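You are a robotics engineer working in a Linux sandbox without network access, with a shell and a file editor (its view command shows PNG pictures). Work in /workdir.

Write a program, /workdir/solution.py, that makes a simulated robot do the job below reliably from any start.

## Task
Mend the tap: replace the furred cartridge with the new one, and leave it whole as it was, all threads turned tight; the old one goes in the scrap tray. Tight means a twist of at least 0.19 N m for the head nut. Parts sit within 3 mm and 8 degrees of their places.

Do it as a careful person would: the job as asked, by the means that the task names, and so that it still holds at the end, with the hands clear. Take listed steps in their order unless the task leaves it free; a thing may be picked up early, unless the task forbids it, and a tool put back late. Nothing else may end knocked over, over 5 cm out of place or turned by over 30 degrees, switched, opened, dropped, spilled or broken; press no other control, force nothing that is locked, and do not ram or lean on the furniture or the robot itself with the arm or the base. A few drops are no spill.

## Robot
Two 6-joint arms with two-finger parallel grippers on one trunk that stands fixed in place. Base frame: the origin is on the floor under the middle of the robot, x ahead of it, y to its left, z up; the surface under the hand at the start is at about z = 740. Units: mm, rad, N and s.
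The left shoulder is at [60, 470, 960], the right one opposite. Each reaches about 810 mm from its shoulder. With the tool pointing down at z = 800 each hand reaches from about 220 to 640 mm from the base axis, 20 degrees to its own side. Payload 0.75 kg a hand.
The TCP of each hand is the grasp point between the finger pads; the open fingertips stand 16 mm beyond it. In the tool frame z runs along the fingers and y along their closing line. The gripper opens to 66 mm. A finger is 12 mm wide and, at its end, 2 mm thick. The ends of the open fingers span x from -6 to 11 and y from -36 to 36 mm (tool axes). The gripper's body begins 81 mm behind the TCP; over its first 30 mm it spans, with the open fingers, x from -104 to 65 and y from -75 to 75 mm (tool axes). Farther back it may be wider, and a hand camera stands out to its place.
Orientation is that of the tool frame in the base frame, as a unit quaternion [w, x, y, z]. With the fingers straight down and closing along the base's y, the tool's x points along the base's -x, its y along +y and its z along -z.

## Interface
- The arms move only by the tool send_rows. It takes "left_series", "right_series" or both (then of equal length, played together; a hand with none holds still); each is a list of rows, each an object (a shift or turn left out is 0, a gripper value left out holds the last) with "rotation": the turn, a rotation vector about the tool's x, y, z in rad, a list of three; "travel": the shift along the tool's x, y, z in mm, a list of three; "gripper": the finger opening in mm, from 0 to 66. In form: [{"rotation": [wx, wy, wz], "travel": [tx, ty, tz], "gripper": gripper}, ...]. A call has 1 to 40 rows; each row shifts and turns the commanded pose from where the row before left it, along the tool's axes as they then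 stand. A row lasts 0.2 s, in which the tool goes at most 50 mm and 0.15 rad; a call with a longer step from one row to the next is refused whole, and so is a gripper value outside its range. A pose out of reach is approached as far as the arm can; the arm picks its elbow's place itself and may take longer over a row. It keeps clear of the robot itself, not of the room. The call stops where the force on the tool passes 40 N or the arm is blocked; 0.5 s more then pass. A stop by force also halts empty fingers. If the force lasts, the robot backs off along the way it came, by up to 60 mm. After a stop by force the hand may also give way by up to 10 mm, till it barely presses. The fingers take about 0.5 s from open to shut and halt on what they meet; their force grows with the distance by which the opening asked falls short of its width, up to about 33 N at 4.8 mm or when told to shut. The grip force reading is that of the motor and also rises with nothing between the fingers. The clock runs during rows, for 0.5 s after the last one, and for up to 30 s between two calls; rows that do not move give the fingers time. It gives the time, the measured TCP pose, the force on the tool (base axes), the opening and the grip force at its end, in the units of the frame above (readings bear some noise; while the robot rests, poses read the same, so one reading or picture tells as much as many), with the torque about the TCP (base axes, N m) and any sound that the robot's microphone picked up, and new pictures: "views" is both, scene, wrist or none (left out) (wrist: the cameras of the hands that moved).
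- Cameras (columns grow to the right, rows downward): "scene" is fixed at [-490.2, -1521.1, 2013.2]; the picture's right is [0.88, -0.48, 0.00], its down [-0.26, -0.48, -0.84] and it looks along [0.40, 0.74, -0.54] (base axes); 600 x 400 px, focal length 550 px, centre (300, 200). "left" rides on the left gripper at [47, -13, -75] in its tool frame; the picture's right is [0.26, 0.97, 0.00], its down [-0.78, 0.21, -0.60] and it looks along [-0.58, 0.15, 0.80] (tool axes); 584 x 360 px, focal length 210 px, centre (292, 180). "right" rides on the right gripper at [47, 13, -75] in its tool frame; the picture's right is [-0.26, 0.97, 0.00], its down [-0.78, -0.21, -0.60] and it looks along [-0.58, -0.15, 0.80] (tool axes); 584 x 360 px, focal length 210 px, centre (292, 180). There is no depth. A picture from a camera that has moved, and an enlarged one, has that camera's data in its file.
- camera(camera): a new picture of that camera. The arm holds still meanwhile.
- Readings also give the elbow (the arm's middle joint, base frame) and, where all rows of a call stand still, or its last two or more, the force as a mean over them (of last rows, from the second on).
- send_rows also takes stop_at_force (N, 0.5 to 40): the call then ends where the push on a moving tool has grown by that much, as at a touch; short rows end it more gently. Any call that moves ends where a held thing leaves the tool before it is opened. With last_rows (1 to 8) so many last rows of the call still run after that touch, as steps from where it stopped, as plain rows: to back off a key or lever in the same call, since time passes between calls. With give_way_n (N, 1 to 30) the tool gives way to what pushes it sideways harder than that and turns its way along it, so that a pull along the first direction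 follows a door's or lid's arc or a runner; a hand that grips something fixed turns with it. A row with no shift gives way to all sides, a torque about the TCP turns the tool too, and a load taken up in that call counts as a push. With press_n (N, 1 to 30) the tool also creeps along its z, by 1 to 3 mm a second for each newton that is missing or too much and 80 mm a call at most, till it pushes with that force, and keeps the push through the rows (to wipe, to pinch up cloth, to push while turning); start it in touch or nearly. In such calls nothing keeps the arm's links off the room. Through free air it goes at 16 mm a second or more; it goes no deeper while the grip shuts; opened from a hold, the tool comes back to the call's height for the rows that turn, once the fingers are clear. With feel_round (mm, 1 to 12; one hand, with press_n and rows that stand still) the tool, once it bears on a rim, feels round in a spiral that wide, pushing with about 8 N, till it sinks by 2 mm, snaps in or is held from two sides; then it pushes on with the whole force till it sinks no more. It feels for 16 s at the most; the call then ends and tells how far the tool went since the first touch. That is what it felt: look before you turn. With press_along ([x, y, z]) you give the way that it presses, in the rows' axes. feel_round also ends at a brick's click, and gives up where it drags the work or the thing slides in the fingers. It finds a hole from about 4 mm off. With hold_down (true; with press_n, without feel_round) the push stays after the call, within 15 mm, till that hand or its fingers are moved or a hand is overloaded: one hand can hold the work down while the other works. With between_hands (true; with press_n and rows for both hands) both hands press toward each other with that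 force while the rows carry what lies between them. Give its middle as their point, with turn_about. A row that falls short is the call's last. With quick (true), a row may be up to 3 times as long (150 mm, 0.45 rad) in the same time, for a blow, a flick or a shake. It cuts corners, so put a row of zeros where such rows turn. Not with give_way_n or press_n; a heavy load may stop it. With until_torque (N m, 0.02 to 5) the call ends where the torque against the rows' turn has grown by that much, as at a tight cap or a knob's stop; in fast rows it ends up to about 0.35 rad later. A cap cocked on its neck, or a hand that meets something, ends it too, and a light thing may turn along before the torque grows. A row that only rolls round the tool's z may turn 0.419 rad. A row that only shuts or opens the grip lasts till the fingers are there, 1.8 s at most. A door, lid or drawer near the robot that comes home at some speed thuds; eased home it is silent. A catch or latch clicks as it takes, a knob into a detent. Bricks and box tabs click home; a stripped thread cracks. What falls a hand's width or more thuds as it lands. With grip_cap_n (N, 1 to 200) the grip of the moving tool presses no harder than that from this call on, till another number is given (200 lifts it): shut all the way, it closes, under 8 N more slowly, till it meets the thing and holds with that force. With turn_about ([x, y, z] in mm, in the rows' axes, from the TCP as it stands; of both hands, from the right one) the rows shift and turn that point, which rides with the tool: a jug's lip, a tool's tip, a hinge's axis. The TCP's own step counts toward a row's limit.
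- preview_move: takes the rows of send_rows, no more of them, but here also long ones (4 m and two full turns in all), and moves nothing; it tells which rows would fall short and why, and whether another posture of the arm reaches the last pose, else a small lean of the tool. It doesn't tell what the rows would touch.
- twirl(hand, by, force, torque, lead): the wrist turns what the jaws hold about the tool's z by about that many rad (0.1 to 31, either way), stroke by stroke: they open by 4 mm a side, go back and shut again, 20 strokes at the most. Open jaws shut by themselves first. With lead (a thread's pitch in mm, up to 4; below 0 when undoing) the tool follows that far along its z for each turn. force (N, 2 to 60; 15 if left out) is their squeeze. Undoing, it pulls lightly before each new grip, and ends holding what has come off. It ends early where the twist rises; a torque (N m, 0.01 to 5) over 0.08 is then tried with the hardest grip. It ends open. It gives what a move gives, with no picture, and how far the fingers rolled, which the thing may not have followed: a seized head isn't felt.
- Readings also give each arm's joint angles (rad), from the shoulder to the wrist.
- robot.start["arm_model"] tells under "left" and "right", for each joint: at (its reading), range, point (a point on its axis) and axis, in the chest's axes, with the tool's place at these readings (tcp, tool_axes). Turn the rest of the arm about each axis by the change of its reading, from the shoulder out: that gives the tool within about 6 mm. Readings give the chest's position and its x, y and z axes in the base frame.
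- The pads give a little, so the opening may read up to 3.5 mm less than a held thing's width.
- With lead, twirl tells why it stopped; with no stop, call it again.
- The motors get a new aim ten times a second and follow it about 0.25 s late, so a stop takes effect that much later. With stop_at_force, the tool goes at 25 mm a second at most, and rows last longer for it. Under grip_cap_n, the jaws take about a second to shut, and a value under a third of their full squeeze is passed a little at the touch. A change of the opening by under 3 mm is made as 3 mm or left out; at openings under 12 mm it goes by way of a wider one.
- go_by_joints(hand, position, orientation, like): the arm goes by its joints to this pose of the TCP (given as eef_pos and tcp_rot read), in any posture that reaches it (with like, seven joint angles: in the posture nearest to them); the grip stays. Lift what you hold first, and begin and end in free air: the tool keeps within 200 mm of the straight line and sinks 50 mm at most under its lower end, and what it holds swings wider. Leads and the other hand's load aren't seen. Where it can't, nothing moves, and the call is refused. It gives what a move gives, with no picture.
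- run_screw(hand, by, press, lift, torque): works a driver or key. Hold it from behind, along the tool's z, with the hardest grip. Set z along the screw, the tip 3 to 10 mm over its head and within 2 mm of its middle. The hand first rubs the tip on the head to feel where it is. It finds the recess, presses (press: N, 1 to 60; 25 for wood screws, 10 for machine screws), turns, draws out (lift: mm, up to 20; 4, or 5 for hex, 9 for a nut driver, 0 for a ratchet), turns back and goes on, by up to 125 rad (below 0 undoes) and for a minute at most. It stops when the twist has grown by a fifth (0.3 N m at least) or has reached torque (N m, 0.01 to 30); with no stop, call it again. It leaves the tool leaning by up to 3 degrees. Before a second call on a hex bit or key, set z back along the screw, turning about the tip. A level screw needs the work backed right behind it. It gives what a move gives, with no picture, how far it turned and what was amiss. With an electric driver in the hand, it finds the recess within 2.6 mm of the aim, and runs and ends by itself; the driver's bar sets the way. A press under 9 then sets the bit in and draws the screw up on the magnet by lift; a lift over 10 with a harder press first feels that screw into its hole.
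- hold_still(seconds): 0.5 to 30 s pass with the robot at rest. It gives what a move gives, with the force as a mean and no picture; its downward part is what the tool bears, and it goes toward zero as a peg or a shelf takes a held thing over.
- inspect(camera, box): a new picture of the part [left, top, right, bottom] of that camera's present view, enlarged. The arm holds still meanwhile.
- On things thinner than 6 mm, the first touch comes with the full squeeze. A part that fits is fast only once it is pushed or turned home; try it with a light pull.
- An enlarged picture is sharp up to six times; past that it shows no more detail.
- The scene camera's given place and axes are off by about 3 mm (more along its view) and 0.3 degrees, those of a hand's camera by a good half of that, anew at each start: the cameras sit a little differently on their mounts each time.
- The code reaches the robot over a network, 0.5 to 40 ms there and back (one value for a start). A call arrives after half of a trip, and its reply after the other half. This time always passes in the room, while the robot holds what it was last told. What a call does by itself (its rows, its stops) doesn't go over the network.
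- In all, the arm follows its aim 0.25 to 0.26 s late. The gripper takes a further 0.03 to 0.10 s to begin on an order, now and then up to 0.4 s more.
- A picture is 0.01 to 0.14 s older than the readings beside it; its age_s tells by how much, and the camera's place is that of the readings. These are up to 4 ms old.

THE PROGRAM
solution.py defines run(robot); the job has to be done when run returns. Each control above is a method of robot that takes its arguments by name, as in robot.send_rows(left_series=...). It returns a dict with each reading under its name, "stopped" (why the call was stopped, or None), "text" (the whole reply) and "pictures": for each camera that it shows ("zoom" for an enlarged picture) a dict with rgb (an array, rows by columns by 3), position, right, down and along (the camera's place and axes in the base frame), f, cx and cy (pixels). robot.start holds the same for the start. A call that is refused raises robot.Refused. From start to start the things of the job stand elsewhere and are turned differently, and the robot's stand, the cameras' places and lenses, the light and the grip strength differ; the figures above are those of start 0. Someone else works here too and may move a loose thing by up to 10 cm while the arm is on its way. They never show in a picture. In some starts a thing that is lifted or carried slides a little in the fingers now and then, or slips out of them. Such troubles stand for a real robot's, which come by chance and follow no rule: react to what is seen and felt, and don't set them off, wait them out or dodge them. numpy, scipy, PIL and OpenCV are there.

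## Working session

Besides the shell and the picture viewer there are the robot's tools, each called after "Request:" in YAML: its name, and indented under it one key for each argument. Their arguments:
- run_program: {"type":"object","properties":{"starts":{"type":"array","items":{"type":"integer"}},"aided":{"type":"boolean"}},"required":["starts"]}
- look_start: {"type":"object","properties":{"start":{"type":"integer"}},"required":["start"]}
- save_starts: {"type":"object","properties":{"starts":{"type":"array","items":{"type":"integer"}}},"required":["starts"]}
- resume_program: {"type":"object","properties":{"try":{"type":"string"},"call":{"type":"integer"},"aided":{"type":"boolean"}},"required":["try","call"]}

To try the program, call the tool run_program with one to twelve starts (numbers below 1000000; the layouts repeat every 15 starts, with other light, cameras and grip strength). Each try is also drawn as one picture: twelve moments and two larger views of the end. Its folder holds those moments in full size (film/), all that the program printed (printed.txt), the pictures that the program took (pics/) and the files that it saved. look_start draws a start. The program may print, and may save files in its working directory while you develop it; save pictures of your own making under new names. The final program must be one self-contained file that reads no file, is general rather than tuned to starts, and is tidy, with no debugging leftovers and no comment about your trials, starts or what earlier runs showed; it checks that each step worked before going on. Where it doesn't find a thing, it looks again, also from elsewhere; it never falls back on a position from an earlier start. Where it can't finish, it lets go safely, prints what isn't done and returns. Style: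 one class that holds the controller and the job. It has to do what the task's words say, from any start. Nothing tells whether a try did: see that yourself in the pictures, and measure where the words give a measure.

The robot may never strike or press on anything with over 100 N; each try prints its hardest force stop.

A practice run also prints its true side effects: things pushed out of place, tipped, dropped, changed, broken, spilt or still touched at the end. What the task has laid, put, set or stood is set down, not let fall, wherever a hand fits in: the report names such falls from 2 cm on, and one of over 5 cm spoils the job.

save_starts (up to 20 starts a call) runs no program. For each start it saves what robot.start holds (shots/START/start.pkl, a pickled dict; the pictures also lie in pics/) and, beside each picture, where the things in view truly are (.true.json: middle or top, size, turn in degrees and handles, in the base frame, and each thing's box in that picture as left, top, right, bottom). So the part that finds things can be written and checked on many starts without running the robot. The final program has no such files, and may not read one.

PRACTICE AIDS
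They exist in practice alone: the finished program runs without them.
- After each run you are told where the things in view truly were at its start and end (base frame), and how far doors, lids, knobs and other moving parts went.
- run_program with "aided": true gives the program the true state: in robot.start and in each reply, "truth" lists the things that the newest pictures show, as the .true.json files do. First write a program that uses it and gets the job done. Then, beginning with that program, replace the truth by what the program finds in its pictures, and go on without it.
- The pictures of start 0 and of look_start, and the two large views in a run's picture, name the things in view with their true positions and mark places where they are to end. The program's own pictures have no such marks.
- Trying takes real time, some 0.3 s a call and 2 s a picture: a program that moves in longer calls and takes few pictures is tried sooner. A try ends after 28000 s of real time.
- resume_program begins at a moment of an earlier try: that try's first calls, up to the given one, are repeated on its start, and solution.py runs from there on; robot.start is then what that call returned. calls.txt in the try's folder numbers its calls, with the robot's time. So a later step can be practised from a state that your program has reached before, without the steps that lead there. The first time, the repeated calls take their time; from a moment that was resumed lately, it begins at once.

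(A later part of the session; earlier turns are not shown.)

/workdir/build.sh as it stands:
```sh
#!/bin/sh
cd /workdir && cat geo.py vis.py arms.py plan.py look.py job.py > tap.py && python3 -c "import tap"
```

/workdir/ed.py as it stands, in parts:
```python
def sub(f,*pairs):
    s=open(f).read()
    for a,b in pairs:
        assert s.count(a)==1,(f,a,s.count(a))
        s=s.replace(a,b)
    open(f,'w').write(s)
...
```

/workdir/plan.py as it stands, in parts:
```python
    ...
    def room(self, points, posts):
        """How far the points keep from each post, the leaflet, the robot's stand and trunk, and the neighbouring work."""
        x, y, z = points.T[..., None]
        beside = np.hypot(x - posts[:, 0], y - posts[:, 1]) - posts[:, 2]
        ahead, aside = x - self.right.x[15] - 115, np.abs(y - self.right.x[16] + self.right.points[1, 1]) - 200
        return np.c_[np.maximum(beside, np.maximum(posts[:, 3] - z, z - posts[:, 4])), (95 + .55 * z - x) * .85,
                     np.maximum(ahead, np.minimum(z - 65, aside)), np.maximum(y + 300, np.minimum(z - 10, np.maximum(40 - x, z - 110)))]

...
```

```bash
cd /workdir && cat look.py
```

```text
    # ------------------------------------------------------------- looking

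    def enlarge(self, arm, points, margin=6):
        """An enlarged picture of that part of the arm's view which holds the points."""
        whole = self.robot.start["pictures"][arm.name]
        size = np.array(whole["rgb"].shape[1::-1])
        pixels = np.clip(project(whole, true_camera(arm, arm.q), points), 0, size)
        low, high = pixels.min(0) - margin, pixels.max(0) + margin
        box = np.clip(((high - low) / size).max(), 1 / 6, 1) * size
        corner = np.clip((low + high - box) / 2, 0, size - box)
        box = [int(round(v)) for v in (*corner, *(corner + box))]
        return self.call("inspect", camera=arm.name, box=box)["pictures"]["zoom"]

    def whole_view(self, camera):
        return self.call("camera", camera=camera)["pictures"][camera]

    def match(self, arm, picture, outlines, pivot, spread, rounds=1):
        """Fits the outlines, less what the fingers hide of them, to a picture of the arm's camera."""
        camera = true_camera(arm, arm.q)
        tool = inverse(camera) @ self.pose(arm)

        def in_sight(view):
            eye = view[:3, 3]
            return [(kind, points[seen], normals[seen]) for kind, points, normals in outlines(eye)
                    for seen in [~behind_fingers(points, eye, view @ tool, arm.gap)]]

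        return fit(picture, camera, in_sight, pivot, spread, self.chance, rounds)

    def landmarks(self, eye):
        screws = [circle((38 * a, 48 * b, 9.3), 4.25, eye) for a in (1, -1) for b in (1, -1)]
        found = [("plate", *block((0, 0), (49.8, 59.8), 8.1, eye, 1.4)),
                 ("screw", *map(np.vstack, zip(*screws))),
                 ("grey", *block((50, -159.9), (21.9, 49.9), 21.8, eye)),
                 ("hole", *circle((50, -185, 21.8), 12.75, eye))]
        if self.is_at(self.new, HOLDER) and not self.rider(self.new):
            found.append(("brass", *circle((*HOLDER, 50), 15.45, eye)))
        if not any(map(self.on_tap, self.parts)):
            found.append(("bore", *circle(UP * 122, 12.7, eye)))
        for part in [part for part in self.parts if self.is_at(part, AXIS)][:1]:
            found += [line for line in lathe(part.drums, stand(UP * part.pose[2, 3], UP), eye) if line[0] != "any"]
        return found

    def camera_jacobian(self, arm, x):
        camera = true_camera(arm, arm.q, x)
        return camera, np.array([between(camera, true_camera(arm, arm.q, x + 1e-5 * e)) for e in np.eye(27)]).T / 1e-5

    def sight(self, arm, first=False):
        """Improves the arm's calibration by the outlines of the tap and the holder; returns whether it saw them."""
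        outlines = self.landmarks(true_camera(arm, arm.q)[:3, 3])
        picture = self.enlarge(arm, np.vstack([line[1] for line in outlines]), 30 if first else 6)
        keep = np.ones(27)
        keep[6:12] = np.exp(-np.abs(arm.q - arm.q_seen).sum() / 1.5)
        arm.x, arm.cov, arm.q_seen = arm.x * keep, arm.cov * np.outer(keep, keep), arm.q.copy()
        arm.cov[6:12, 6:12] += np.diag((1 - keep[6:12] ** 2) * arm.slop ** 2)
        noise = np.diag(np.array([.1, .1, .1, 5e-4, 5e-4, 5e-4]) ** 2)
        prior, jacobian = self.camera_jacobian(arm, arm.x)
        found = self.match(arm, picture, self.landmarks, prior[:3, 3], jacobian @ arm.cov @ jacobian.T + noise, 5 if first else 2)
        if found.good < 25 or found.whole < (.36 if arm.hold is None else .25):
            return False
        camera, x = inverse(found.motion) @ prior, arm.x
        for _ in range(3):
            at, jacobian = self.camera_jacobian(arm, x)
            spread = jacobian @ arm.cov @ jacobian.T + noise
            gain = arm.cov @ jacobian.T @ np.linalg.inv(spread)
            x = arm.x + gain @ (between(at, camera) + jacobian @ (x - arm.x))
        arm.x, arm.cov = x, arm.cov - gain @ (spread - found.spread) @ gain.T
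        return True

    def find_tap(self):
        """The place of the tap's blue plate in the base frame, roughly."""
        low, high, total = np.array([150., -400.]), np.array([750., 400.]), 0
        for picture in self.views:
            score = slab_scores(picture, nudged(camera_frame(picture), -UP * TABLE_Z), blue, (50, 60), 0., 8., low, high)
            total = total + cv2.GaussianBlur(cv2.dilate(np.maximum(score, 0), np.ones((5, 5))), (0, 0), 4)
        return peak(total, low)

    def calibrate(self, arm):
        """Looks at the tap from several sides, to learn where the hand truly is."""
        self.reset(arm, self.find_tap())
        self.make_way(arm)
        bearing, far = self.bearing(arm, AXIS), np.linalg.norm(arm.x[15:17])
        back, way, seen = max(50, far - 530), arm.x[15:17] / far, 0
        for more, z, turn, lean in ((0, 240, 0, 0), (0, 260, .5, 0), (0, 250, 1.3, 0), (0, 250, -.6, 0), (60, 230, 0, .35), (0, 240, 0, 0)):
            self.move(arm, tool_frame(np.r_[way * (back + more), z], bearing + turn * arm.side, lean), rest=1)
            seen += self.sight(arm, not seen)
        if seen < 4:
            self.views = [self.whole_view(camera) for camera in ("scene", "left", "right")]
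            raise Trouble("the %s camera has not found the tap" % arm.name)
        arm.lean = self.lean_for(arm, AXIS)
        self.move(arm, tool_frame(np.r_[way * 25, CARRY_Z], self.bearing(arm, AXIS), arm.lean), rest=1)
        self.sight(arm)

    def look_at(self, arm, place, turn=0.):
        """Aims the hand's camera at a place from high up, with the fingers out of the way."""
        heading = self.bearing(arm, place) + turn
        way = place - 70 * np.array([np.cos(heading), np.sin(heading)]) - arm.x[15:17]
        self.make_way(arm)
        self.travel(arm, tool_frame(np.r_[arm.x[15:17] + unit(way) * np.clip(np.linalg.norm(way), 300, 525), 250], heading))
        if arm.hold is None:
            self.grip(arm, 66)

    def locate_tray(self, arm):
        """Looks for the red tray; returns whether it is in view."""
        picture, camera = self.whole_view(arm.name), true_camera(arm, arm.q)
        low, high, turns = np.array([-250., 0.]), np.array([200., 420.]), np.arange(24) * np.pi / 24
        scores = np.array([slab_scores(picture, camera, red, TRAY_HALF + 1, turn, 26., low, high) for turn in turns])
        if scores.max() < .25:
            return False
        best = scores.max((1, 2)).argmax()
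        self.tray = frame(np.r_[peak(scores[best], low), 0], rotm(UP * turns[best]))
        return True

    def find_tray(self):
        for place, turn in (((0, 180), 0), ((-60, 260), .6), ((-60, 120), -.6), ((40, 280), -.6)):
            self.look_at(self.left, np.array(place, float), turn)
            if self.locate_tray(self.left):
                return
        raise Trouble("the tray is not to be seen")

    def examine(self, arm, part, guesses):
        """Fits the part to a close picture from each guess (a pose, a pivot and a spread); returns the best pose or None."""
        def outlines(drums, pose, eye):
            return lathe(drums, pose, eye) + [coil(pose, eye)] * (part is self.spring)

        height, radius = self.size(part)
        radius += 2 * np.sqrt(guesses[0][2][:3, :3].max())
        box = [(x, y, z) for x in (-radius, radius) for y in (-radius, radius) for z in (-5, height + 10)]
        picture = self.enlarge(arm, np.vstack([apply(guess[0], box) for guess in guesses]))
        for drums in [self.drums(part)] + [part.drums] * (self.rider(part) is self.ring):
            fits = [(self.match(arm, picture, partial(outlines, drums, pose), pivot, spread), pose) for pose, pivot, spread in guesses]
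            found, pose = max(fits, key=lambda each: each[0].score)
            if found.share > .16 and found.whole + found.share > .68 and found.surprise < 5:
                if drums is part.drums and pose[2, 2] > .8:
                    self.lose(self.ring)
                return found.motion @ pose
        return None

    def guess(self, part, pose, *spread):
        """A guess at a part's pose, with how far off it may be sideways, in height, in tilt and in turn."""
        return pose, apply(pose, UP * part.waist[0]), np.diag(np.array(spread)[[0, 0, 1, 2, 2, 3]]) ** 2

    def locate(self, arm, part):
        """Looks whether and where exactly a part is."""
        if self.on_tap(part) or self.is_at(part, HOLDER):
            self.sight(arm)
        spread = (6, 1, .02, .01) if abs(part.pose[2, 2]) > .99 else (6, 2, .08, .12)
        pose = self.examine(arm, part, [self.guess(part, part.pose, *spread)])
        self.put(part, part.pose if pose is None else pose, pose is not None)
        if not part.placed:
            raise Trouble("the %s is not where it was" % part.name)

    def check_hold(self, arm):
        """Looks how the held part sits in the fingers."""
        hold, tool = arm.hold, self.pose(arm)
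        axes = np.kron(np.eye(2), tool[:3, :3])
        for scale in (1., 2.5):
            spread = axes @ np.diag([3 * scale, .8, 3 * scale, .015, .08 * scale, .01]) ** 2 @ axes.T
            pose = self.examine(arm, hold.part, [(tool @ hold.local, apply(tool, PAD), spread)])
            if pose is not None:
                hold.local = inverse(tool) @ pose
                return
        raise Trouble("the %s is not seen in the fingers" % hold.part.name)

    # ----------------------------------------------------------- searching

    def seats(self, part):
        """Feet of the free seats that the part may have fallen into."""
        if part is self.old or part is self.new:
            return [np.r_[place, z] for place, z in ((AXIS, part.home), (HOLDER, 4.))
                    if not self.is_at(self.old, place) and not self.is_at(self.new, place)]
        ledges = [apply(each.pose, UP * each.ledge) for each in self.parts if each.carries is part and each.placed and self.stands(each)]
        return ledges if part is self.ring or part is self.spring else [UP * part.home]

    def odd_points(self, arm, place, anywhere):
        """Points round the place at which something is seen that is neither wood nor known, the most striking first."""
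        picture, camera = self.whole_view(arm.name), true_camera(arm, arm.q)
        eye, low, height = camera[:3, 3], place - 200, 12.
        colours, inside = top_view(picture, camera, low, place + 200, height, 2.5)
        points = np.dstack([*(np.indices(inside.shape).T * 2.5 + low).T, np.full(inside.shape, height)])
        hidden = behind_fingers(points[::3, ::3].reshape(-1, 3), eye, self.pose(arm), arm.gap).reshape(inside[::3, ::3].shape)
        hidden = cv2.dilate(cv2.resize(hidden.astype(np.uint8), inside.shape[::-1]), np.ones((5, 5)))
        for x, y, radius, bottom, top in self.posts():
            rims = np.vstack([circle((x, y, z), radius + 3, eye)[0] for z in (bottom, top + 3)]) - eye
            corners = (eye[:2] + rims[:, :2] * (height - eye[2]) / rims[:, 2:] - low) / 2.5
            cv2.fillConvexPoly(hidden, cv2.convexHull(corners[:, ::-1].astype(np.int32)), 1)
        x, y = (eye[:2] + (points - eye)[..., :2] * eye[2] / (eye[2] - height)).transpose(2, 0, 1)
        wooden = (x > self.right.x[15] + 135) & (x < 88) & (np.abs(y) < 262)
        clear = inside & (hidden == 0) & (np.hypot(np.abs(x) - 38, np.abs(y) - 48) > 11)
        bare = np.median(colours[clear & (wood(colours) > .5)], 0)
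        paler, yellower = redness(bare) - redness(colours), warmth(colours) - redness(colours) - warmth(bare) + redness(bare)
        odd = np.maximum(ramp(paler, .07, .14), ramp(yellower, .15, .3) * (paler > -.05)) * clear
        odd *= (np.abs(x) > 57) | (np.abs(y) > 67) | (light(colours) > .8 * light(bare)) & (blue(colours) < .5)
        score = np.maximum(blob(odd * wooden), .25 * blob(odd) * anywhere)
        tops = np.argwhere((score == cv2.dilate(score, np.ones((21, 21)))) & (score > .1))
        return [points[i, j] for i, j in sorted(tops, key=lambda top: -score[tuple(top)])]

    def tumbles(self, part, eye, point):
        """Guesses at a part that is seen at the point: standing, upturned, lying or leaning."""
        ways = [(0., 1, (8, 1.5, .04, .01)), (1.52 if part.home == self.new.home else np.pi / 2, 12, (8, 1.5, .05, .18))]
        ways += [(np.pi, 1, (8, 1.5, .04, .01))] if part is self.cap or part is self.nut else [(.7, 6, (8, 3, .2, .2))]
        guesses = []
        for tilt, count, spread in ways:
            for turn in np.arange(count) * 2 * np.pi / count:
                axis = rotm(UP * turn) @ [np.sin(tilt), 0, np.cos(tilt)]
                middle = apply(self.resting(part, self.ground(point[:2]), axis), UP * part.waist[0])
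                place = eye[:2] + (point - eye)[:2] * (eye[2] - middle[2]) / (eye[2] - point[2])
                guesses.append(self.guess(part, self.resting(part, self.ground(place), axis), *spread))
        return guesses

    def search(self, part):
        """Looks for a lost part: round the place where it was last, all over the bare table, and then among the other things."""
        last, turn = np.clip(self.middle(part)[:2], [-150, -250], [40, 220]), self.chance.uniform(-.4, .4)
        places = sorted(np.array([(-50, -150), (-50, 0), (-50, 150), (10, -260), (0, 250), (-150, -70), (-150, 90)], float),
                        key=lambda place: np.linalg.norm(place - last))
        views = [(last, turn + more, False) for more in (0, .9, -.9)]
        views += [(place, turn + more, more < 0) for more in (.4, -.6) for place in places]
        for place, turn, anywhere in views:
            arm = self.nearer(place)
            self.look_at(arm, place, turn)
            self.sight(arm)
            eye = true_camera(arm, arm.q)[:3, 3]
            near = [foot for foot in self.seats(part) if np.linalg.norm(foot[:2] - place) < 110]
            sights = [[self.guess(part, stand(foot, UP), 3, 4, .08, .01)] for foot in near]
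            for guesses in sights + [self.tumbles(part, eye, point) for point in self.odd_points(arm, place, anywhere)[:4]]:
                pose = self.examine(arm, part, guesses)
                if pose is not None:
                    return self.put(part, pose)
        raise Trouble("the %s is not to be seen" % part.name)
```

```bash
cd /workdir && cat job.py
```

```text
    # ------------------------------------------------------------ handling

    def visit(self, arm, part):
        """Brings the open hand near a part and looks where exactly that is; returns the pose for a grip."""
        self.make_way(arm)
        for _ in range(3):
            place, choice = self.middle(part), self.easiest(*self.grips(arm, part))
            self.travel(arm, self.before(part, self.grip_pose(part, *choice)), 15.)
            self.grip(arm, self.opening(part))
            self.locate(arm, part)
            if np.linalg.norm(self.middle(part) - place) < 10:
                return self.grip_pose(part, *choice)
        raise Trouble("the %s does not keep its place" % part.name)

    def feel_ring(self, arm, grip):
        """Feels for the ring's top, so that the fingertips come to the ring and not to what lies under it."""
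        top = nudged(grip, UP * 6)
        self.move(arm, nudged(top, UP * 10), 8., 1.)
        self.grip(arm, 18)
        touch = self.lower(arm, top, step=2.)
        self.relax(arm)
        self.move(arm, nudged(top, UP * (touch + 3)))
        self.grip(arm, 42)
        self.move(arm, nudged(grip, UP * touch), 3.)
        self.settle(arm, nudged(grip, UP * touch), .7, 1.)

    def close_on(self, arm, part):
        self.relax(arm)
        self.grip(arm, 0)
        if abs(arm.gap - self.hold_place(part)[1]) > 3:
            raise Trouble("the fingers have not caught the %s" % part.name)
        local = inverse(self.pose(arm)) @ part.pose
        axis, middle = unit(local[:3, 2] * [1, 0, 1]), apply(local, UP * self.hold_place(part)[0]) * [1, 0, 1]
        arm.hold = SimpleNamespace(part=part, local=stand(middle - axis * self.hold_place(part)[0], axis), gap=arm.gap,
                                   tilt=quarter_turns(axis) * np.pi / 2, taken_at=self.pose(arm)[:3, 3])
        self.put(part, part.pose, False)

    def rise(self, arm, by, step=6.):
        """Lifts the hand by so much, or as far as the carrying height and the arm's reach allow."""
        pose = self.pose(arm)
        for way in np.arange(min(by, CARRY_Z - pose[2, 3]), 4, -10.):
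            if self.stretch(arm, nudged(pose, UP * way)) < 600 and route(arm, arm.q, nudged(pose, UP * way), 40.):
                return self.move(arm, nudged(pose, UP * way), step)

    def take(self, arm, part):
        grip = self.visit(arm, part)
        under = next((each for each in (self.old, self.new) if self.rider(each) is part), None)
        threaded = part is self.nut and self.on_tap(part)
        if part is self.ring and self.stands(part):
            self.feel_ring(arm, grip)
        else:
            self.move(arm, grip, 8., .8)
        self.close_on(arm, part)
        self.cap_fast &= part is not self.cap
        if threaded and not self.comes_free(arm, .05):
            self.nut_free = False
            raise Trouble("the nut is still on its thread")
        if under:
            self.rise(arm, 25)
            self.locate(arm, under)
        if is_slanted(grip):
            self.move(arm, self.before(part, grip), 6.)
        else:
            self.rise(arm, 80)

    def owner(self, part):
        return self.left if part is self.old else self.right

    def fetch(self, part):
        """Takes the part upright into the hand that is to place it; one that lies badly is first stood on a free spot."""
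        owner = self.owner(part)
        for _ in range(TRIES):
            place = self.middle(part)
            arm = owner if self.lean_for(owner, place) < max(owner.lean, .3) + .15 else self.nearer(place)
            self.take(arm, part)
            if arm is owner and (part is self.old or owner.lean - .2 < upright_lean(arm.hold.local[:3, 2]) < .7):
                return arm
            self.set_aside(arm)
        raise Trouble("the %s cannot be taken upright" % part.name)

    def let_go(self, arm, pose=None):
        """Opens the fingers on a part that rests on something, and draws them clear of it."""
        self.relax(arm)
        hold, arm.hold = arm.hold, None
        self.put(hold.part, self.pose(arm) @ hold.local if pose is None else pose)
        self.grip(arm, min(arm.gap + 20, 64))
        self.rise(arm, self.top(hold.part) + 34 - self.pose(arm)[2, 3], 8.)

    def bring(self, arm, spots, hover, taker=None):
        """Carries the held part to so high over the best of the spots; returns that point and the heading."""
        point, heading = self.easiest(*self.placings(arm, spots, hover, taker))
        self.travel(arm, self.holding(arm, point + UP * hover, heading), 15.)
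        return point, heading

    def set_down(self, arm, spots, taker=None, blind=False):
        """Sets the held part down on the best of the spots; blind, it feels for the ground from higher up."""
        part, (point, heading) = arm.hold.part, self.bring(arm, spots, 35., taker)
        if not blind:
            self.check_hold(arm)
            self.move(arm, self.holding(arm, point + UP * 12, heading), 8., 2.)
        self.lower(arm, self.holding(arm, point - UP * 15 * blind, heading))
        self.let_go(arm, self.at_rest(part, self.pose(arm) @ arm.hold.local))
        part.times_laid = 0 if self.stands(part) else part.times_laid + 1
        self.visit(arm, part)

    def set_aside(self, arm, blind=False):
        """Sets the held part down on a free spot where the hand that is to place it can take it well."""
        owner = self.owner(arm.hold.part)
        self.set_down(arm, self.free_spots([arm, owner]), owner, blind)

    def seat(self, arm, point, mouth, base=None):
        """Lowers the held part from over the height of the mouth till it rests at the point, on the part base."""
        hover = mouth + 10 - point[2]
        heading = self.bring(arm, [(0., point)], hover)[1]
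        self.locate(arm, base) if base else self.sight(arm)
        for ahead, aside in ((0, 0), (0, 0), (2.5, 0), (-2.5, 0), (0, 2), (0, -2), (5, 0), (-5, 0)):
            self.check_hold(arm)
            aim = point + rotm(UP * heading) @ [ahead, aside, 0]
            self.move(arm, self.holding(arm, aim + UP * hover, heading), 8., .7)
            short = self.lower(arm, self.holding(arm, aim, heading), step=3.5)
            if short < 3.5:
                return
            self.relax(arm)
            self.move(arm, nudged(self.pose(arm), UP * (hover - short)), 6.)
        raise Trouble("the %s does not go into its place" % arm.hold.part.name)

    # ----------------------------------------------------------- the thread

    @staticmethod
    def wound(arm):
        """How far the wrist is turned anticlockwise."""
        return arm.side * arm.q[5]

    def reach_nut(self):
        arm = self.nearer(AXIS)
        self.make_way(arm)
        bearing = self.bearing(arm, AXIS)
        self.travel(arm, tool_frame(UP * 205, bearing, arm.lean), 15.)
        self.grip(arm, 62)
        self.locate(arm, self.nut)
        self.move(arm, tool_frame(UP * (self.nut.pose[2, 3] + 24), bearing), 8.)
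        return arm

    def leave_nut(self, arm):
        self.shift(arm, roll=-self.wound(arm))
        self.move(arm, tool_frame(UP * 205, self.bearing(arm, AXIS), arm.lean), 8.)

    def start_stroke(self, arm, wound):
        """Takes the nut with the tool upright and the wrist wound that far."""
        self.shift(arm, roll=wound - self.wound(arm))
        self.settle(arm, tool_frame(UP * (self.nut.pose[2, 3] + 24), self.bearing(arm, AXIS) + wound), 1.)
        self.relax(arm)
        self.grip(arm, 0)
        if abs(arm.gap - self.nut.grip[1]) > 2.5:
            raise Trouble("the fingers have not caught the nut")

    def end_stroke(self, arm, turned):
        self.put(self.nut, stand(UP * np.clip(self.nut.pose[2, 3] + turned * LEAD, NUT_TIGHT_Z, NUT_FREE_Z), UP))
        self.relax(arm)
        self.grip(arm, 60)

    def comes_free(self, arm, turn=0.):
        """Tries with a growing pull, and with small undoing turns if asked, whether the gripped nut can be lifted."""
        height = self.pose(arm)[2, 3]
        for _ in range(14):
            pull, twist = arm.lift > -14, turn and arm.twist > -.25
            if self.pose(arm)[2, 3] > height + 6 or not (pull or twist):
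                break
            self.shift(arm, 4. * pull, turn * twist)
        return self.pose(arm)[2, 3] > height + 6

    def unscrew(self):
        arm = self.reach_nut()
        self.nut_tight = False
        for stroke in range(9):
            self.start_stroke(arm, -2.)
            if stroke == 0 and self.nut.pose[2, 3] < NUT_FREE_Z - 3:
                self.shift(arm, roll=.7)
            way = 2 - self.wound(arm)
            stopped = self.shift(arm, way * LEAD, roll=way, until_torque=.25)
            self.relax(arm)
            rest = self.pose(arm)
            self.nut_free = bool(stopped or stroke >= 4) and self.comes_free(arm)
            if self.nut_free:
                self.lower(arm, rest, step=2.)
            self.end_stroke(arm, 20. if self.nut_free else self.wound(arm) + 2)
            if self.nut_free:
                return self.leave_nut(arm)
        raise Trouble("the nut does not come off")

    def tighten(self):
        arm, twist = self.reach_nut(), 0
        self.nut_free = False
        for _ in range(10):
            self.start_stroke(arm, 2.)
            self.shift(arm, -4.)
            if self.shift(arm, -4 * LEAD, roll=-4., until_torque=.25):
                for _ in range(20):
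                    self.shift(arm, roll=-.03)
                    twist = max(twist, arm.twist)
                    if twist > .5:
                        break
            self.end_stroke(arm, self.wound(arm) - 2)
            if twist > .4:
                break
        self.leave_nut(arm)
        self.locate(arm, self.nut)
        self.nut_tight = twist > .4 and self.nut.pose[2, 3] < NUT_TIGHT_Z + 4
        if not self.nut_tight:
            self.unscrew()
            self.take_off(self.nut)
            raise Trouble("the nut has not run down its thread")

    # ------------------------------------------------------------- the job

    def take_off(self, part):
        """Takes a part off the tap and stands it aside; the ring goes straight onto the new cartridge."""
        arm = self.fetch(part)
        if part is self.ring and self.is_at(self.new, HOLDER):
            point = apply(self.new.pose, UP * self.new.ledge)
            self.seat(arm, point, self.top(self.new), self.new)
            self.let_go(arm, stand(point, UP))
            self.visit(arm, part)
        else:
            self.set_aside(arm)

    def scrap(self):
        arm = self.fetch(self.old)
        for _ in range(3):
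            point = self.ground(self.tray[:2, 3])
            self.bring(arm, [(0., point)], 90.)
            if not self.locate_tray(arm):
                self.find_tray()
            if np.linalg.norm(self.tray[:2, 3] - point[:2]) < 20:
                self.set_down(arm, [(0., self.ground(self.tray[:2, 3]))])
                return self.find_tray()
        raise Trouble("the tray is not where it was")

    def put_on(self, part):
        arm, point = self.fetch(part), UP * part.home
        self.heard, self.spring_felt = "", self.spring_felt and part is self.cap
        self.seat(arm, point, 120. if part is self.new else self.top(self.new))
        if part is self.cap:
            for _ in range(8):
                if "snap" not in self.heard and arm.lift < 28:
                    self.shift(arm, -3., rest=1)
            self.cap_fast = "snap" in self.heard
        self.let_go(arm, stand(point, UP))
        if part is not self.spring:
            self.visit(arm, part)
        if not self.is_fitted(part):
            raise Trouble("the %s does not sit in its place" % part.name)

    def feel_spring(self):
        """Pinches the stem above the nut, to feel whether the spring stands round it."""
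        arm = self.right
        self.make_way(arm)
        grip = self.grip_pose(self.spring, *self.easiest(*self.grips(arm, self.spring)))
        self.travel(arm, self.before(self.new, grip), 15.)
        self.grip(arm, 44)
        self.locate(arm, self.nut)
        self.move(arm, nudged(grip, UP), 8., 1.)
        self.relax(arm)
        self.grip(arm, 0)
        self.spring_felt = abs(arm.gap - self.spring.grip[1]) < 3
        self.grip(arm, 44)
        self.rise(arm, 45)
        if not self.spring_felt:
            self.lose(self.spring)
            raise Trouble("the spring is not on the stem")

    def recover(self):
        """After a trouble, puts down what is held and draws the open hands back."""
        for arm in self.arms:
            self.relax(arm)
            if arm.hold is None:
                self.grip(arm, min(arm.gap + 20, 66))
                self.rise(arm, 100)
            elif np.linalg.norm(self.pose(arm)[:3, 3] - arm.hold.taken_at) < 7:
                self.let_go(arm)
            else:
                self.rise(arm, 100)
                self.set_aside(arm, blind=True)
        self.upset = False

    def withdraw(self, arm):
        """Takes the hand away from the work; what it still holds is lowered where it is."""
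        if arm.hold:
            self.lower(arm, nudged(self.pose(arm), -UP * (self.pose(arm) @ arm.hold.local)[2, 3]))
            self.let_go(arm)
        self.park(arm)

    def steps_left(self):
        """What is still to be done, in its order: a name and an action for each step."""
        missing = [part.name for part in dropwhile(self.is_fitted, [self.new, self.ring, self.nut, self.spring, self.cap])]
        steps = [(self.upset, "free the hands", self.recover),
                 (self.left.lean is None, "find the tap with the left hand", partial(self.calibrate, self.left)),
                 (self.tray is None, "find the tray", self.find_tray),
                 (self.right.lean is None, "find the tap with the right hand", partial(self.calibrate, self.right))]
        steps += [(not part.placed, "find the " + part.name, partial(self.search, part)) for part in reversed(self.parts)]
        for part in (self.cap, self.nut, self.spring, self.ring):
            in_the_way = part.name in missing and self.on_tap(part) and part is not self.rider(self.nut)
            steps += [(in_the_way and part is self.nut and not self.nut_free, "unscrew the nut", self.unscrew),
                      (in_the_way, "take the %s off" % part.name, partial(self.take_off, part))]
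        steps += [(not (self.old.placed and self.over_tray(self.middle(self.old))), "put the old cartridge in the tray", self.scrap)]
        for part in (self.new, self.ring, self.nut, self.spring, self.cap):
            steps += [(part.name in missing, "fit the " + part.name, partial(self.put_on, part)),
                      (part is self.nut and ("nut" in missing or not self.nut_tight), "tighten the nut", self.tighten),
                      (part is self.spring and ("spring" in missing or not self.spring_felt), "check the spring", self.feel_spring)]
        return [(name, action) for due, name, action in steps if due]

    def attempt(self, action):
        try:
            action()
            self.setbacks = max(self.setbacks - .5, 0)
        except Trouble as trouble:
            print("Trouble: %s." % trouble)
            self.upset, self.setbacks = True, self.setbacks + 1

    def run(self):
        """Does the first of the steps that are left, till there is none or one has been tried too often."""
        tries = Counter()
        while self.steps_left():
            name, action = self.steps_left()[0]
            tries[name] += 1
            if tries[name] > TRIES * (4 if action == self.recover else 1):
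                break
            self.attempt(action)
        for arm in self.arms:
            self.attempt(partial(self.withdraw, arm))
        left = [name for name, _ in self.steps_left()]
        print("Not done: %s." % "; ".join(left) if left else "The tap is mended.")


def run(robot):
    TapMender(robot).run()
```

```bash
cd /workdir && cat dbg.py sol_dbg.py sol_stage.py mkstage.py ed.py; echo ------; cat kin.py; echo -----; cat b4.py; cat off.py; ls runs | tail -20
```

```text
import zlib,pickle,os,sys,json,traceback,numpy as np,cv2
import tap
from tap import *
np.set_printoptions(precision=1,suppress=True,linewidth=200)
TRUE={'cap':'push cap','nut':'head nut','ring':'thrust ring','old cartridge':'furred cartridge','new cartridge':'new cartridge','spring':'return spring'}
def draw(pic,cam,lines,reach=1.):
    im=pic['rgb'][:,:,::-1].copy()
    def dots(P,col):
        for a in project(pic,cam,P):
            if np.abs(a).max()<2000: cv2.circle(im,tuple(np.round(a*16).astype(int)),14,col,-1,cv2.LINE_AA,4)
    for k,P,N in lines:
        if len(P): dots(P,(0,0,255)); dots(find_edges(pic,cam,k,P,N,reach)[0],(0,255,0))
    return im
class Debug:
    ncall=0; fits=None; ticks=None; tag='pic'; origin=None; logf=None
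    def log(s,*a):
        with open('log.txt','a') as f: print(f'#{s.ncall}',*a,file=f)
    def note(s,*a): print(f'#{s.ncall}',*a); s.log('!!',*a)
    def call(s,control,**kw):
        r=super().call(control,**kw); s.ncall+=1
        if not hasattr(s,'trace'): s.trace=[]
        s.trace.append(dict(n=s.ncall,control=control,kw=kw,r={k:v for k,v in r.items() if k!='pictures'},ql=s.left.q.copy(),qr=s.right.q.copy(),cl=s.left.command.copy(),cr=s.right.command.copy(),xl=s.left.x.copy(),xr=s.right.x.copy(),sl=s.left.sag.copy(),sr=s.right.sag.copy()))
        s.snap()
        if r.get('stopped'): s.log('STOP',r['stopped'][:90])
        for l in r['text'].split('\n'):
            if l.startswith('heard'): s.log(l)
        if control in('inspect','camera'):
            p=list(r['pictures'].values())[0]; s.lastpic=p
            if kw['camera']!='scene':
                arm=getattr(s,kw['camera']); os.makedirs('shots',exist_ok=True); h=arm.hold
                pickle.dump(dict(pic={k:v for k,v in p.items() if k not in('smooth','rgb')},png=cv2.imencode('.png',p['rgb'])[1],cam=true_camera(arm,arm.q),tool=s.pose(arm),gap=arm.gap,arm=arm.name,truth=r.get('truth'),origin=s.origin,tray=s.tray,
                    hold=h and (h.part.name,h.local),parts={q.name:(q.pose.copy(),q.placed,s.rider(q) and s.rider(q).name) for q in s.parts}),open(f'shots/{s.ncall:04d}_{s.tag}.pkl','wb'))
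                if control=='camera': s.img(p['rgb'][:,:,::-1].copy(),s.tag)
        return r
    def img(s,im,tag):
        os.makedirs('dbg',exist_ok=True); cv2.imwrite(f'dbg/{s.ncall:04d}_{tag}.jpg',im,[1,90])
    def match(s,arm,picture,outlines,pivot,spread,*a,**k):
        r=super().match(arm,picture,outlines,pivot,spread,*a,**k); s.found=r
        view=inverse(r.motion)@true_camera(arm,arm.q); im=lambda: draw(picture,view,outlines(view[:3,3]))
        if s.fits is None: s.img(im(),s.tag)
        else: s.fits.append((r,im))
        return r
    def sight(s,arm,*a):
        tool=s.pose(arm); s.tag='sight'; ok=super().sight(arm,*a); d=between(tool,s.pose(arm)); s.tag='pic'
        (s.log if ok else s.note)(f'sight {arm.name[0]} at {tool[:3,3].round()} ok={ok} good={s.found.good} whole={s.found.whole:.2f} shift={d[:3]} rot={np.degrees(d[3:])}'); return ok
    def examine(s,arm,part,guesses):
        s.tag=('held_' if arm.hold else 'at_' if len(guesses)==1 else 'find_')+part.name[:3]; s.fits=[]; r=super().examine(arm,part,guesses)
        f,im=max(s.fits[-len(guesses):],key=lambda e:e[0].score); s.fits=None; s.img(im(),s.tag); R=s.pose(arm)[:3,:3] if arm.hold else np.eye(3)
        big=(r is None or np.linalg.norm(f.step[:3])>4.5 or np.linalg.norm(f.step[3:])>.1) and part.placed or (r is not None and not part.placed and not arm.hold) or (r is None and arm.hold)
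        t=s.truth(part.name); tr='' if not t or s.origin is None else f" true {np.array(t['centre'])-s.origin} tilt {t['tilt']}"
        (s.note if big else s.log)(s.tag,'FAIL' if r is None else 'ok',f'step={R.T@f.step[:3]} {np.degrees(R.T@f.step[3:])} w={f.whole:.2f} sh={f.share:.2f} su={f.surprise:.1f}'+('' if r is None else f' at {s.middle(SimpleNamespace(pose=r,waist=part.waist))} ax {np.round(r[:3,2]*10)}'))
        s.log('     ',f'guess {guesses[0][1]} gap={arm.gap}',tr); s.tag='pic'; return r
    def locate_tray(s,arm):
        old=s.tray; s.tag='tray'; r=super().locate_tray(arm); s.tag='pic'
        t=s.truth('scrap tray'); e=(s.tray[:2,3]-(np.array(t['centre'])-s.origin)[:2]) if t and r else np.zeros(2)
        (s.note if not r or np.linalg.norm(e)>14 else s.log)('tray',r,s.tray is not None and s.tray[:2,3],'err',e,t and r and (np.degrees(np.arctan2(s.tray[1,0],s.tray[0,0]))-t['yaw']+90)%180-90); return r
    def show(s,arm,tag=''):
        s.log(f"t={s.now['time']:.0f} {tag} {arm.name[0]} p={s.pose(arm)[:3,3]} Fz={arm.lift} Tz={arm.twist} gap={arm.gap} q={arm.q.round(2).tolist()}")
    def follow(s,arm,*a,**k):
        super().follow(arm,*a,**k)
        if s.ticks is not None:
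            e=between(s.tgoal,s.pose(arm)); s.ticks.append(f'{e[2]:.0f}({e[0]:.0f},{e[1]:.0f}|{arm.lift:.0f})')
    def lower(s,arm,goal,*a,**k):
        s.ticks=[]; s.tgoal=goal; r=None
        try: r=super().lower(arm,goal,*a,**k); return r
        finally: s.log('lower',' '.join(s.ticks[-6:]),'->',r and np.round(r,1)); s.ticks=None
    def close_on(s,arm,part,*a):
        try: super().close_on(arm,part,*a)
        finally: s.show(arm,'close '+part.name)
    def let_go(s,arm,*a,**k):
        s.show(arm,'let go '+arm.hold.part.name); super().let_go(arm,*a,**k)
    def end_stroke(s,arm,*a):
        s.show(arm,'stroke'); super().end_stroke(arm,*a)
    def attempt(s,action):
        name=getattr(action,'func',action).__name__+' '+' '.join(a.name for a in getattr(action,'args',[]))
        s.log(f"==== {name} t={s.now['time']:.0f}")
        def go():
            try: action()
            except Trouble as e:
                s.log(brief(e)); print(f'#{s.ncall}',name,'|',brief(e).split(' in ')[-1]); raise
        super().attempt(go)
    def snap(s):
        s.trace[-1]['state']=zlib.compress(pickle.dumps({k:v for k,v in s.__dict__.items() if k not in('robot','trace','lastpic','now','ticks','views','fits')}),1)
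    def dump(s): pickle.dump(dict(trace=getattr(s,'trace',[]),left=s.left,right=s.right,start=s.robot.start),open('trace.pkl','wb'))
    @classmethod
    def resume(c,robot,run,n):
        d=pickle.load(open(f'/workdir/runs/{run}/trace.pkl','rb')); s=c.__new__(c); t=[t for t in d['trace'] if t['n']==n][0]
        now={}
        for u in d['trace']:
            if u['n']<=n: now.update(u['r'])
        now.update(robot.start); s.now=now; s.robot=robot; s.__dict__.update(pickle.loads(zlib.decompress(t['state']))); robot.start=d['start']
        return s
    def truth(s,name):
        for t in s.now.get('truth') or []:
            if t['name']==TRUE.get(name,name): return t
def brief(e):
    tb=[f.name for f in traceback.extract_tb(e.__traceback__) if f.filename.endswith('tap.py')]
    return f'{type(e).__name__}: {e} in {">".join(tb)}'
import sys,os; sys.path.insert(0,'/workdir')
from dbg import *
class J(Debug,TapMender): pass
def run(robot):
    s=J(robot)
    t=s.truth('cap'); s.origin=t and np.array(t['centre'])*[1,1,0]+[0,0,740]
    try: s.run(); print('calls',s.ncall)
    except Exception as e:
        s.note(brief(e)); s.log(traceback.format_exc())
    finally: s.dump()
import sys,os; sys.path.insert(0,'/workdir')
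from dbg import *
CFG=json.load(open('/workdir/stage.json'))
class J(Debug,TapMender):
    fuse=None; takes=0; plan=()
    def close_on(s,arm,part):
        super().close_on(arm,part); s.takes+=1; s.fuse=None
        s.count=getattr(s,'count',Counter()); s.count[part.name[:3]]+=1; key=part.name[:3]+str(s.count[part.name[:3]])
        if key in s.plan: s.fuse=s.plan[key]
    def follow(s,arm,path,*a,**k):
        if arm.hold and s.fuse is not None:
            P=np.array([s.pose(arm)[:3,3]]+[true_tool(arm,q)[0][:3,3] for q in path]); d=np.cumsum(np.linalg.norm(np.diff(P,axis=0),axis=1))
            if d[-1]>s.fuse:
                n=int(np.argmax(d>s.fuse))+1; s.fuse=None; super().follow(arm,path[:n],*a,**k); h=arm.hold; arm.hold=None
                s.note('STAGED drop',h.part.name[:3],'from',(s.pose(arm)@h.local)[:3,3].round())
                s.grip(arm,min(arm.gap+8,66)); s.send(arm,[],rest=2); arm.hold=h; s.grip(arm,0); s.note('caught again',arm.gap); return
            s.fuse-=d[-1]
        super().follow(arm,path,*a,**k)
    def put_on(s,part):
        key='mv'+part.name[:3]
        if key in s.plan:
            d=s.plan.pop(key); s.put(part,nudged(part.pose,np.r_[d,0])); s.note('STAGED belief',key,d)
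        super().put_on(part)
    def search(s,part):
        super().search(part); s.log('FOUND',part.name,s.truth(part.name))
def stage(s,robot):
    t=s.truth('cap'); key=min(CFG,key=lambda k:np.abs(np.array(CFG[k]['eef'])-robot.start['right_eef_pos']-0).sum()+np.abs(np.array(CFG[k]['tap'])-t['centre'][:2]).sum())
    s.plan=CFG[key]['plan']; s.origin=np.array(t['centre'])*[1,1,0]+[0,0,740]
def run(robot):
    s=J(robot); stage(s,robot)
    try: s.run(); print('calls',s.ncall)
    except Exception as e:
        s.note(brief(e)); s.log(traceback.format_exc())
    finally: s.dump()
import sys,json,pickle,numpy as np
TAP={0:(396,-90),8:(396,-90),1:(446,-40),6:(446,-40),13:(446,-40),2:(396,10),3:(396,10),4:(396,-40),5:(396,-40),11:(396,-40),7:(446,-90),10:(446,-90),12:(446,-90),14:(446,-90),9:(396,60)}
plans=eval(sys.argv[1])
json.dump({k:dict(eef=list(map(float,pickle.load(open(f'/workdir/shots/{k%15}/start.pkl','rb'))['right_eef_pos'])),tap=TAP[k%15],plan=p) for k,p in plans.items()},open('/workdir/stage.json','w'))
def sub(f,*pairs):
    s=open(f).read()
    for a,b in pairs:
        assert s.count(a)==1,(f,a,s.count(a))
        s=s.replace(a,b)
    open(f,'w').write(s)
def cut(f,a,b,new):
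    s=open(f).read(); i=s.index(a); j=s.index(b,i) if b else len(s); open(f,'w').write(s[:i]+new+s[j:])
------
# kinematic dry run of the planner
import traceback,sys,time,pickle,numpy as np,tap
from tap import *
from multiprocessing import Pool
np.set_printoptions(precision=1,suppress=True,linewidth=200,formatter={'float':lambda v:'%.0f'%v})
TAP={0:(396,-90),1:(446,-40),2:(396,10),4:(396,-40),7:(446,-90),9:(396,60)}
TRAY={0:(393,121,-94),1:(401,134,-57),2:(358,209,-87),4:(414,162,-109),7:(445,129,-94),9:(312,262,-90)}
class K(TapMender):
    def __init__(s,k):
        super().__init__(SimpleNamespace(start=pickle.load(open(f'/workdir/shots/{k}/start.pkl','rb'))))
        for a in s.arms: s.reset(a,np.array(TAP[k],float)); a.lean=s.lean_for(a,AXIS)
        t=TRAY[k]; s.tray=frame(np.r_[np.array(t[:2])-TAP[k],0],rotm(UP*np.radians(t[2]+90)))
        s.log=[]; s.minroom=99; s.minq4=9; s.skip=None
        for a in s.arms: s.park(a)
        s.minroom=99; s.minq4=9
    def follow(s,arm,path,**k):
        for q in path:
            T=true_tool(arm,q)[0]; H=hand_points(round(arm.gap)); H=H[H[:,2]<-20]
            if T[2,3]<225:
                P=s.posts(s.skip); R=s.room(apply(T,H),P); i,j=np.unravel_index(R.argmin(),R.shape)
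                if R.min()<s.minroom: s.minroom=R.min(); s.why=f"[{len(s.log)}:{'>'.join(f.name for f in traceback.extract_stack()[-4:-2])} {P[j,[0,1,4]].round() if j<len(P) else ['leaf','stand','next'][j-len(P)]} h{H[i].round()}]"
            s.minq4=min(s.minq4,q[4])
        arm.q=np.array(path[-1]); arm.command=arm.q.copy()
    def settle(s,*a,**k): pass
    def relax(s,arm): pass
    def grip(s,arm,o): arm.gap=o if o else s.hold_place(s.part)[1]
    def locate(s,arm,part): pass
    def check_hold(s,arm): pass
    def sight(s,arm): pass
    def lower(s,arm,goal,**k): s.move(arm,goal); return 0.
    def feel_ring(s,arm,grip): s.move(arm,grip)
    def visit(s,arm,part): s.skip=s.middle(part); return super().visit(arm,part)
    def close_on(s,arm,part):
        super().close_on(arm,part); h,l=attitude(s.pose(arm)); s.log.append(f'{arm.name[0]}G{l:.1f}')
    def let_go(s,arm,pose=None):
        h,l=attitude(s.pose(arm)); s.log.append(f'R{l:.1f}@{s.pose(arm)[0,3]:.0f},{s.pose(arm)[1,3]:.0f}'); s.skip=apply(pose,UP*arm.hold.part.waist[0]); super().let_go(arm,pose)
def case(seed):
    r=np.random.default_rng(seed); k=r.choice(list(TAP)); s=K(k); name=['cap','nut','spring','new','old','cap','nut'][seed%7]; p=s.part=getattr(s,name)
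    if name!='cap': s.put(s.cap,stand(np.array([-70,-135,0.]),UP))
    if name in('new','old'):
        s.put(s.nut,stand(np.array([-70,-215,0.]),UP)); s.put(s.ring,nudged(s.new.pose,UP*46))
    if name=='new': s.put(s.old,stand(s.ground(s.tray[:2,3]),UP))
    if name=='spring': s.lose(s.spring)
    s.put(p,p.pose,False); a=r.uniform(0,6.3); axis=-UP if seed%7>4 else np.array([np.cos(a),np.sin(a),0])
    while True:
        xy=np.array([r.uniform(-150,60),r.uniform(-250,60) if name!='old' else r.uniform(-60,230)]); pose=s.resting(p,s.ground(xy),axis); h,rad=s.size(p)
        if s.room(apply(pose,UP*np.linspace(0,h,5)[:,None]),s.posts()).min()>rad and not s.over_tray(np.r_[xy,0]): break
    s.put(p,pose); t=time.time(); res='ok'
    try:
        arm=s.fetch(p); s.skip=None
        if p is s.old: s.set_down(arm,[(0.,s.ground(s.tray[:2,3]))])
    except Trouble as e: res=str(e)+'>'.join(f.name for f in traceback.extract_tb(e.__traceback__))
    return f'{seed:3d} L{k} {name:6s} {xy.round()} {np.degrees(a):3.0f} t={time.time()-t:3.0f} room={s.minroom:3.0f} q4={s.minq4:.2f} {s.why if s.minroom<2 else ""} {res} '+' '.join(s.log)
if __name__=='__main__':
    for l in Pool(2).imap(case,range(int(sys.argv[1]),int(sys.argv[2]))): print(l,flush=True)
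-----
from off import *
PL=[(-60,-150)]*3+[(-60,0),(20,-250)]+[(-60,150)]*3
def truths(r):
    T={}
    for f in sorted(glob.glob(f'runs/{r}/shots/*survey*')):
        s=Off(load(f))
        for q in s.parts:
            if s.true(q): T[q.name]=s.true(q)
    return T
def setup(d,T,lost):
    s=Off(d)
    for q in s.parts:
        q.placed=q.name in T and q.name!=lost
        if q.name in T:
            c,t,y=T[q.name]; t,y=np.radians([t,y]); ax=np.array([np.sin(t)*np.sin(y),-np.sin(t)*np.cos(y),np.cos(t)]); h=max(x[1] for x in q.drums)
            q.pose=stand(c-ax*h/2,ax)
    return s
if __name__=='__main__':
  ims=[]
  for r in('027_start1','027_start2','027_start4','027_start7'):
    fs=sorted(glob.glob(f'runs/{r}/shots/*survey*')); T=truths(r); D=[load(f) for f in fs]
    for lost in T:
        row=[]
        for k,d in enumerate(D):
            s=setup(d,T,lost); c=T[lost][0]; P=s.odd_points(s.arm,np.array(PL[k],float),True)
            if np.linalg.norm(c[:2]-PL[k])>170: row.append(f'  ({len(P)})'); continue
            eye=d['cam'][:3,3]; c12=eye[:2]+(c-eye)[:2]*(eye[2]-12)/(eye[2]-c[2]); e=[np.linalg.norm(p[:2]-c12) for p in P]
            hit=[i for i,x in enumerate(e) if x<40]
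            row.append(f'{hit[0]}:{e[hit[0]]:2.0f}/{len(P)}' if hit else f'--/{len(P)}')
        print(r[-1],f'{lost[:3]} {T[lost][0]} {T[lost][1]:3d}',' '.join(f'{x:7s}' for x in row))
# offline stand-in: a TapMender whose arm sees a saved shot
import glob,pickle,sys,time,re,numpy as np,cv2,tap
from tap import *
from dbg import draw,TRUE
cv2.setNumThreads(1)
np.set_printoptions(precision=1,suppress=True,linewidth=200)
START=pickle.load(open('/workdir/shots/0/start.pkl','rb'))
def load(f):
    d=pickle.load(open(f,'rb')); d['pic']['rgb']=cv2.imdecode(d['png'],1); d['f']=f; return d
tap.true_camera=lambda arm,q,x=None: arm.cam
class Off(TapMender):
    def __init__(s,d):
        super().__init__(SimpleNamespace(start=START)); s.d=d; s.arm=a=getattr(s,d['arm']); a.cam=d['cam']; a.gap=d['gap']
        for q in s.parts: q.pose,q.placed=d["parts"][q.name][:2]
        s.tray=d['tray'] if np.ndim(d['tray'])==2 else None; s.part={q.name[:3]:q for q in s.parts}
        if d['origin'] is not None:
            for b in s.arms: b.x[15:17]=b.points[1,:2]-d['origin'][:2]
    def pose(s,arm): return s.d['tool']
    def enlarge(s,*a,**k): return s.d['pic']
    def whole_view(s,*a): return s.d['pic']
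    def true(s,part):
        for t in s.d['truth'] or []:
            if t['name']==TRUE[part.name]: return np.array(t['centre'])-s.d['origin'],t['tilt'],t['yaw']
    def overlay(s,part,pose): return draw(s.d['pic'],s.d['cam'],lathe(s.drums(part),pose,s.d['cam'][:3,3]))
def montage(ims,cols,out='/tmp/a.png',scale=1.):
    h=max(i.shape[0] for i in ims); w=max(i.shape[1] for i in ims); rows=-(-len(ims)//cols); M=np.zeros((rows*h,cols*w,3),np.uint8)
    for k,i in enumerate(ims): M[k//cols*h:k//cols*h+i.shape[0],k%cols*w:k%cols*w+i.shape[1]]=i
    cv2.imwrite(out,cv2.resize(M,None,fx=scale,fy=scale,interpolation=cv2.INTER_AREA))
def label(im,t):
    im=np.ascontiguousarray(im); cv2.rectangle(im,(0,0),(8*len(t),16),(0,0,0),-1); cv2.putText(im,t,(2,12),0,.42,(0,255,255),1); return im
024_start24
024_start25
024_start27
024_start29
025_start13
025_start9
026_start31
026_start35
027_start0
027_start1
027_start2
027_start4
027_start7
028_start0
028_start7
029_start1
029_start2
029_start4
029_start9
030_start0
```

```bash
cd /workdir && python3 - <<'E'
from ed import *
sub('plan.py',("np.maximum(ahead, np.minimum(z - 65, aside))","np.maximum(ahead, np.minimum(z - 65, np.maximum(aside, z - 135)))"),
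 ("the robot's stand and trunk, and","the robot's stand, and"))
E
./build.sh; OMP_NUM_THREADS=1 timeout 560 python3 kin.py 0 28
```

```text
  0 L9 cap    [-141 -245]  97 t=  8 room=  7 q4=0.53  ok rG0.9 R0.8@-70,-218 rG0.8 R-0.6@-69,-189 rG0.4
  1 L2 nut    [-120 44] 343 t=  5 room= -1 q4=0.49 [1:take>rise stand h[65 -75 -111]] ok rG0.2 R0.2@-70,-213 rG-0.6 R0.8@-70,-218 rG0.2
  2 L9 spring [21 -222] 108 t=  6 room= -3 q4=0.48 [1:take>rise [50 -135 95] h[65 50 -81]] ok rG0.3 R0.3@-70,-214 rG0.9 R-0.6@-88,-202 rG0.4
  3 L7 new    [-130 -116]  85 t= 12 room= 10 q4=0.39  ok rG0.3 R0.3@-170,-194 rG-0.6 R0.8@-130,-79 rG0.0
  4 L7 old    [33 98] 185 t=  1 room= -4 q4=0.61 [0:fetch>take [0 0 120] h[-7 -75 -81]] ok lG0.7 R0.6@-1,220
  5 L7 cap    [-42 -161] 292 t=  6 room= 13 q4=0.55  ok rG0.9 R-0.6@-70,-189 rG0.8 R-0.6@-70,-189 rG0.0
  6 L2 nut    [57 -54] 124 t=  6 room= -7 q4=0.45 [1:fetch>take [50 -135 95] h[26 -21 -64]] ok rG0.9 R-0.6@-70,-209 rG0.9 R-0.6@-70,-209 rG0.2
  7 L9 cap    [-87 21] 324 t=  1 room= 99 q4=9.00  the arm finds no way to get therecase>fetch>take>visit>visit>easiest 
  8 L7 nut    [-111 -190] 356 t=  5 room= 14 q4=0.51  ok rG-0.0 R0.0@-69,-212 rG-0.6 R0.8@-71,-217 rG0.0
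  9 L2 spring [-144 -114] 104 t=  5 room=  6 q4=0.50  ok rG0.9 R0.8@-70,-218 rG-0.6 R0.8@-70,-226 rG0.2
 10 L7 new    [-61 47]  75 t=  7 room=-18 q4=0.49 [0:fetch>take [0 0 120] h[29 -68 -81]] ok rG0.0 R0.0@-150,-212 rG-0.6 R0.8@-130,-79 rG0.0
 11 L0 old    [-135 -22] 180 t=  0 room= 99 q4=9.00  the arm finds no way to get therecase>fetch>take>visit>visit>easiest 
 12 L4 cap    [-110 -194] 342 t=  4 room= 19 q4=0.55  ok rG0.8 R-0.6@-69,-189 rG0.9 R-0.6@-69,-189 rG0.0
 13 L9 nut    [-134 43] 309 t=  8 room=-16 q4=0.51 [0:fetch>take stand h[65 75 -111]] ok rG0.3 R0.3@-70,-214 rG0.9 R-0.6@-70,-209 rG0.9 R-0.6@-89,-209 rG0.4
 14 L0 cap    [-15 -80] 130 t=  3 room= -5 q4=0.51 [0:fetch>take [50 -135 95] h[-56 25 -81]] ok rG-0.3 R-0.3@-69,-170 rG-0.6 R0.8@-70,-158 rG0.0
 15 L9 nut    [-78 -236] 294 t=  8 room=  9 q4=0.53  ok rG0.4 R0.4@-70,-235 rG-0.6 R0.8@-70,-218 rG0.4
 16 L4 spring [-130 -142] 155 t=  3 room= 13 q4=0.51  ok rG0.0 R0.0@-70,-212 rG0.8 R-0.6@-68,-202 rG0.0
 17 L7 new    [-97 -63]  58 t= 14 room= 10 q4=0.35  ok rG0.3 R0.3@-150,-214 rG-0.6 R0.8@-130,-79 rG0.0
 18 L9 old    [-91 -36] 259 t=  1 room= -0 q4=0.55 [0:fetch>take [0 0 120] h[-56 -75 -81]] ok lG0.3 R0.3@-84,201
 19 L4 cap    [-92 -231] 334 t=  7 room= 10 q4=0.51  ok rG-0.6 R0.8@-70,-218 rG-0.6 R0.8@-70,-158 rG0.0
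 20 L9 nut    [-124 -88] 166 t=  5 room=  5 q4=0.55  ok rG0.9 R-0.6@-70,-209 rG0.9 R-0.6@-89,-209 rG0.4
 21 L1 cap    [-61 -215] 219 t=  5 room= 17 q4=0.49  ok rG0.2 R0.2@-70,-133 rG-0.6 R0.8@-70,-138 rG0.2
 22 L7 nut    [-131 -48]  72 t=  4 room=  9 q4=0.51  ok rG-0.0 R0.0@-69,-212 rG-0.6 R0.8@-71,-217 rG0.0
 23 L0 spring [-123 -215] 232 t=  3 room= 13 q4=0.45  ok rG0.0 R0.0@-70,-212 rG0.8 R-0.6@-70,-201 rG0.0
 24 L2 new    [-29 -93] 146 t= 51 room=  1 q4=0.52 [10:fetch>take [-70 -215 57] h[20 -48 -32]] the new cartridge cannot be taken uprightcase>fetch rG0.6 R0.6@-130,-76 rG0.6 R0.6@-130,-76 rG0.6 R0.6@-130,-76 rG0.6 R0.6@-130,-76 rG0.6 R0.6@-130,-236 rG-0.6 R0.8@-129,-79
 25 L4 old    [-105 47]   0 t=  0 room=-11 q4=0.57 [0:fetch>take [-95 0 100] h[-15 -48 -32]] ok lG0.4 R0.4@18,201
 26 L9 cap    [-136 -29]  85 t=  5 room= 10 q4=0.55  ok rG0.9 R-0.6@-70,-189 rG0.9 R-0.6@-69,-189 rG0.4
 27 L0 nut    [-125 -150] 113 t=  7 room= 12 q4=0.55  ok rG0.0 R0.0@-67,-213 rG0.8 R-0.6@-70,-209 rG0.8 R-0.6@-70,-209 rG0.0
```

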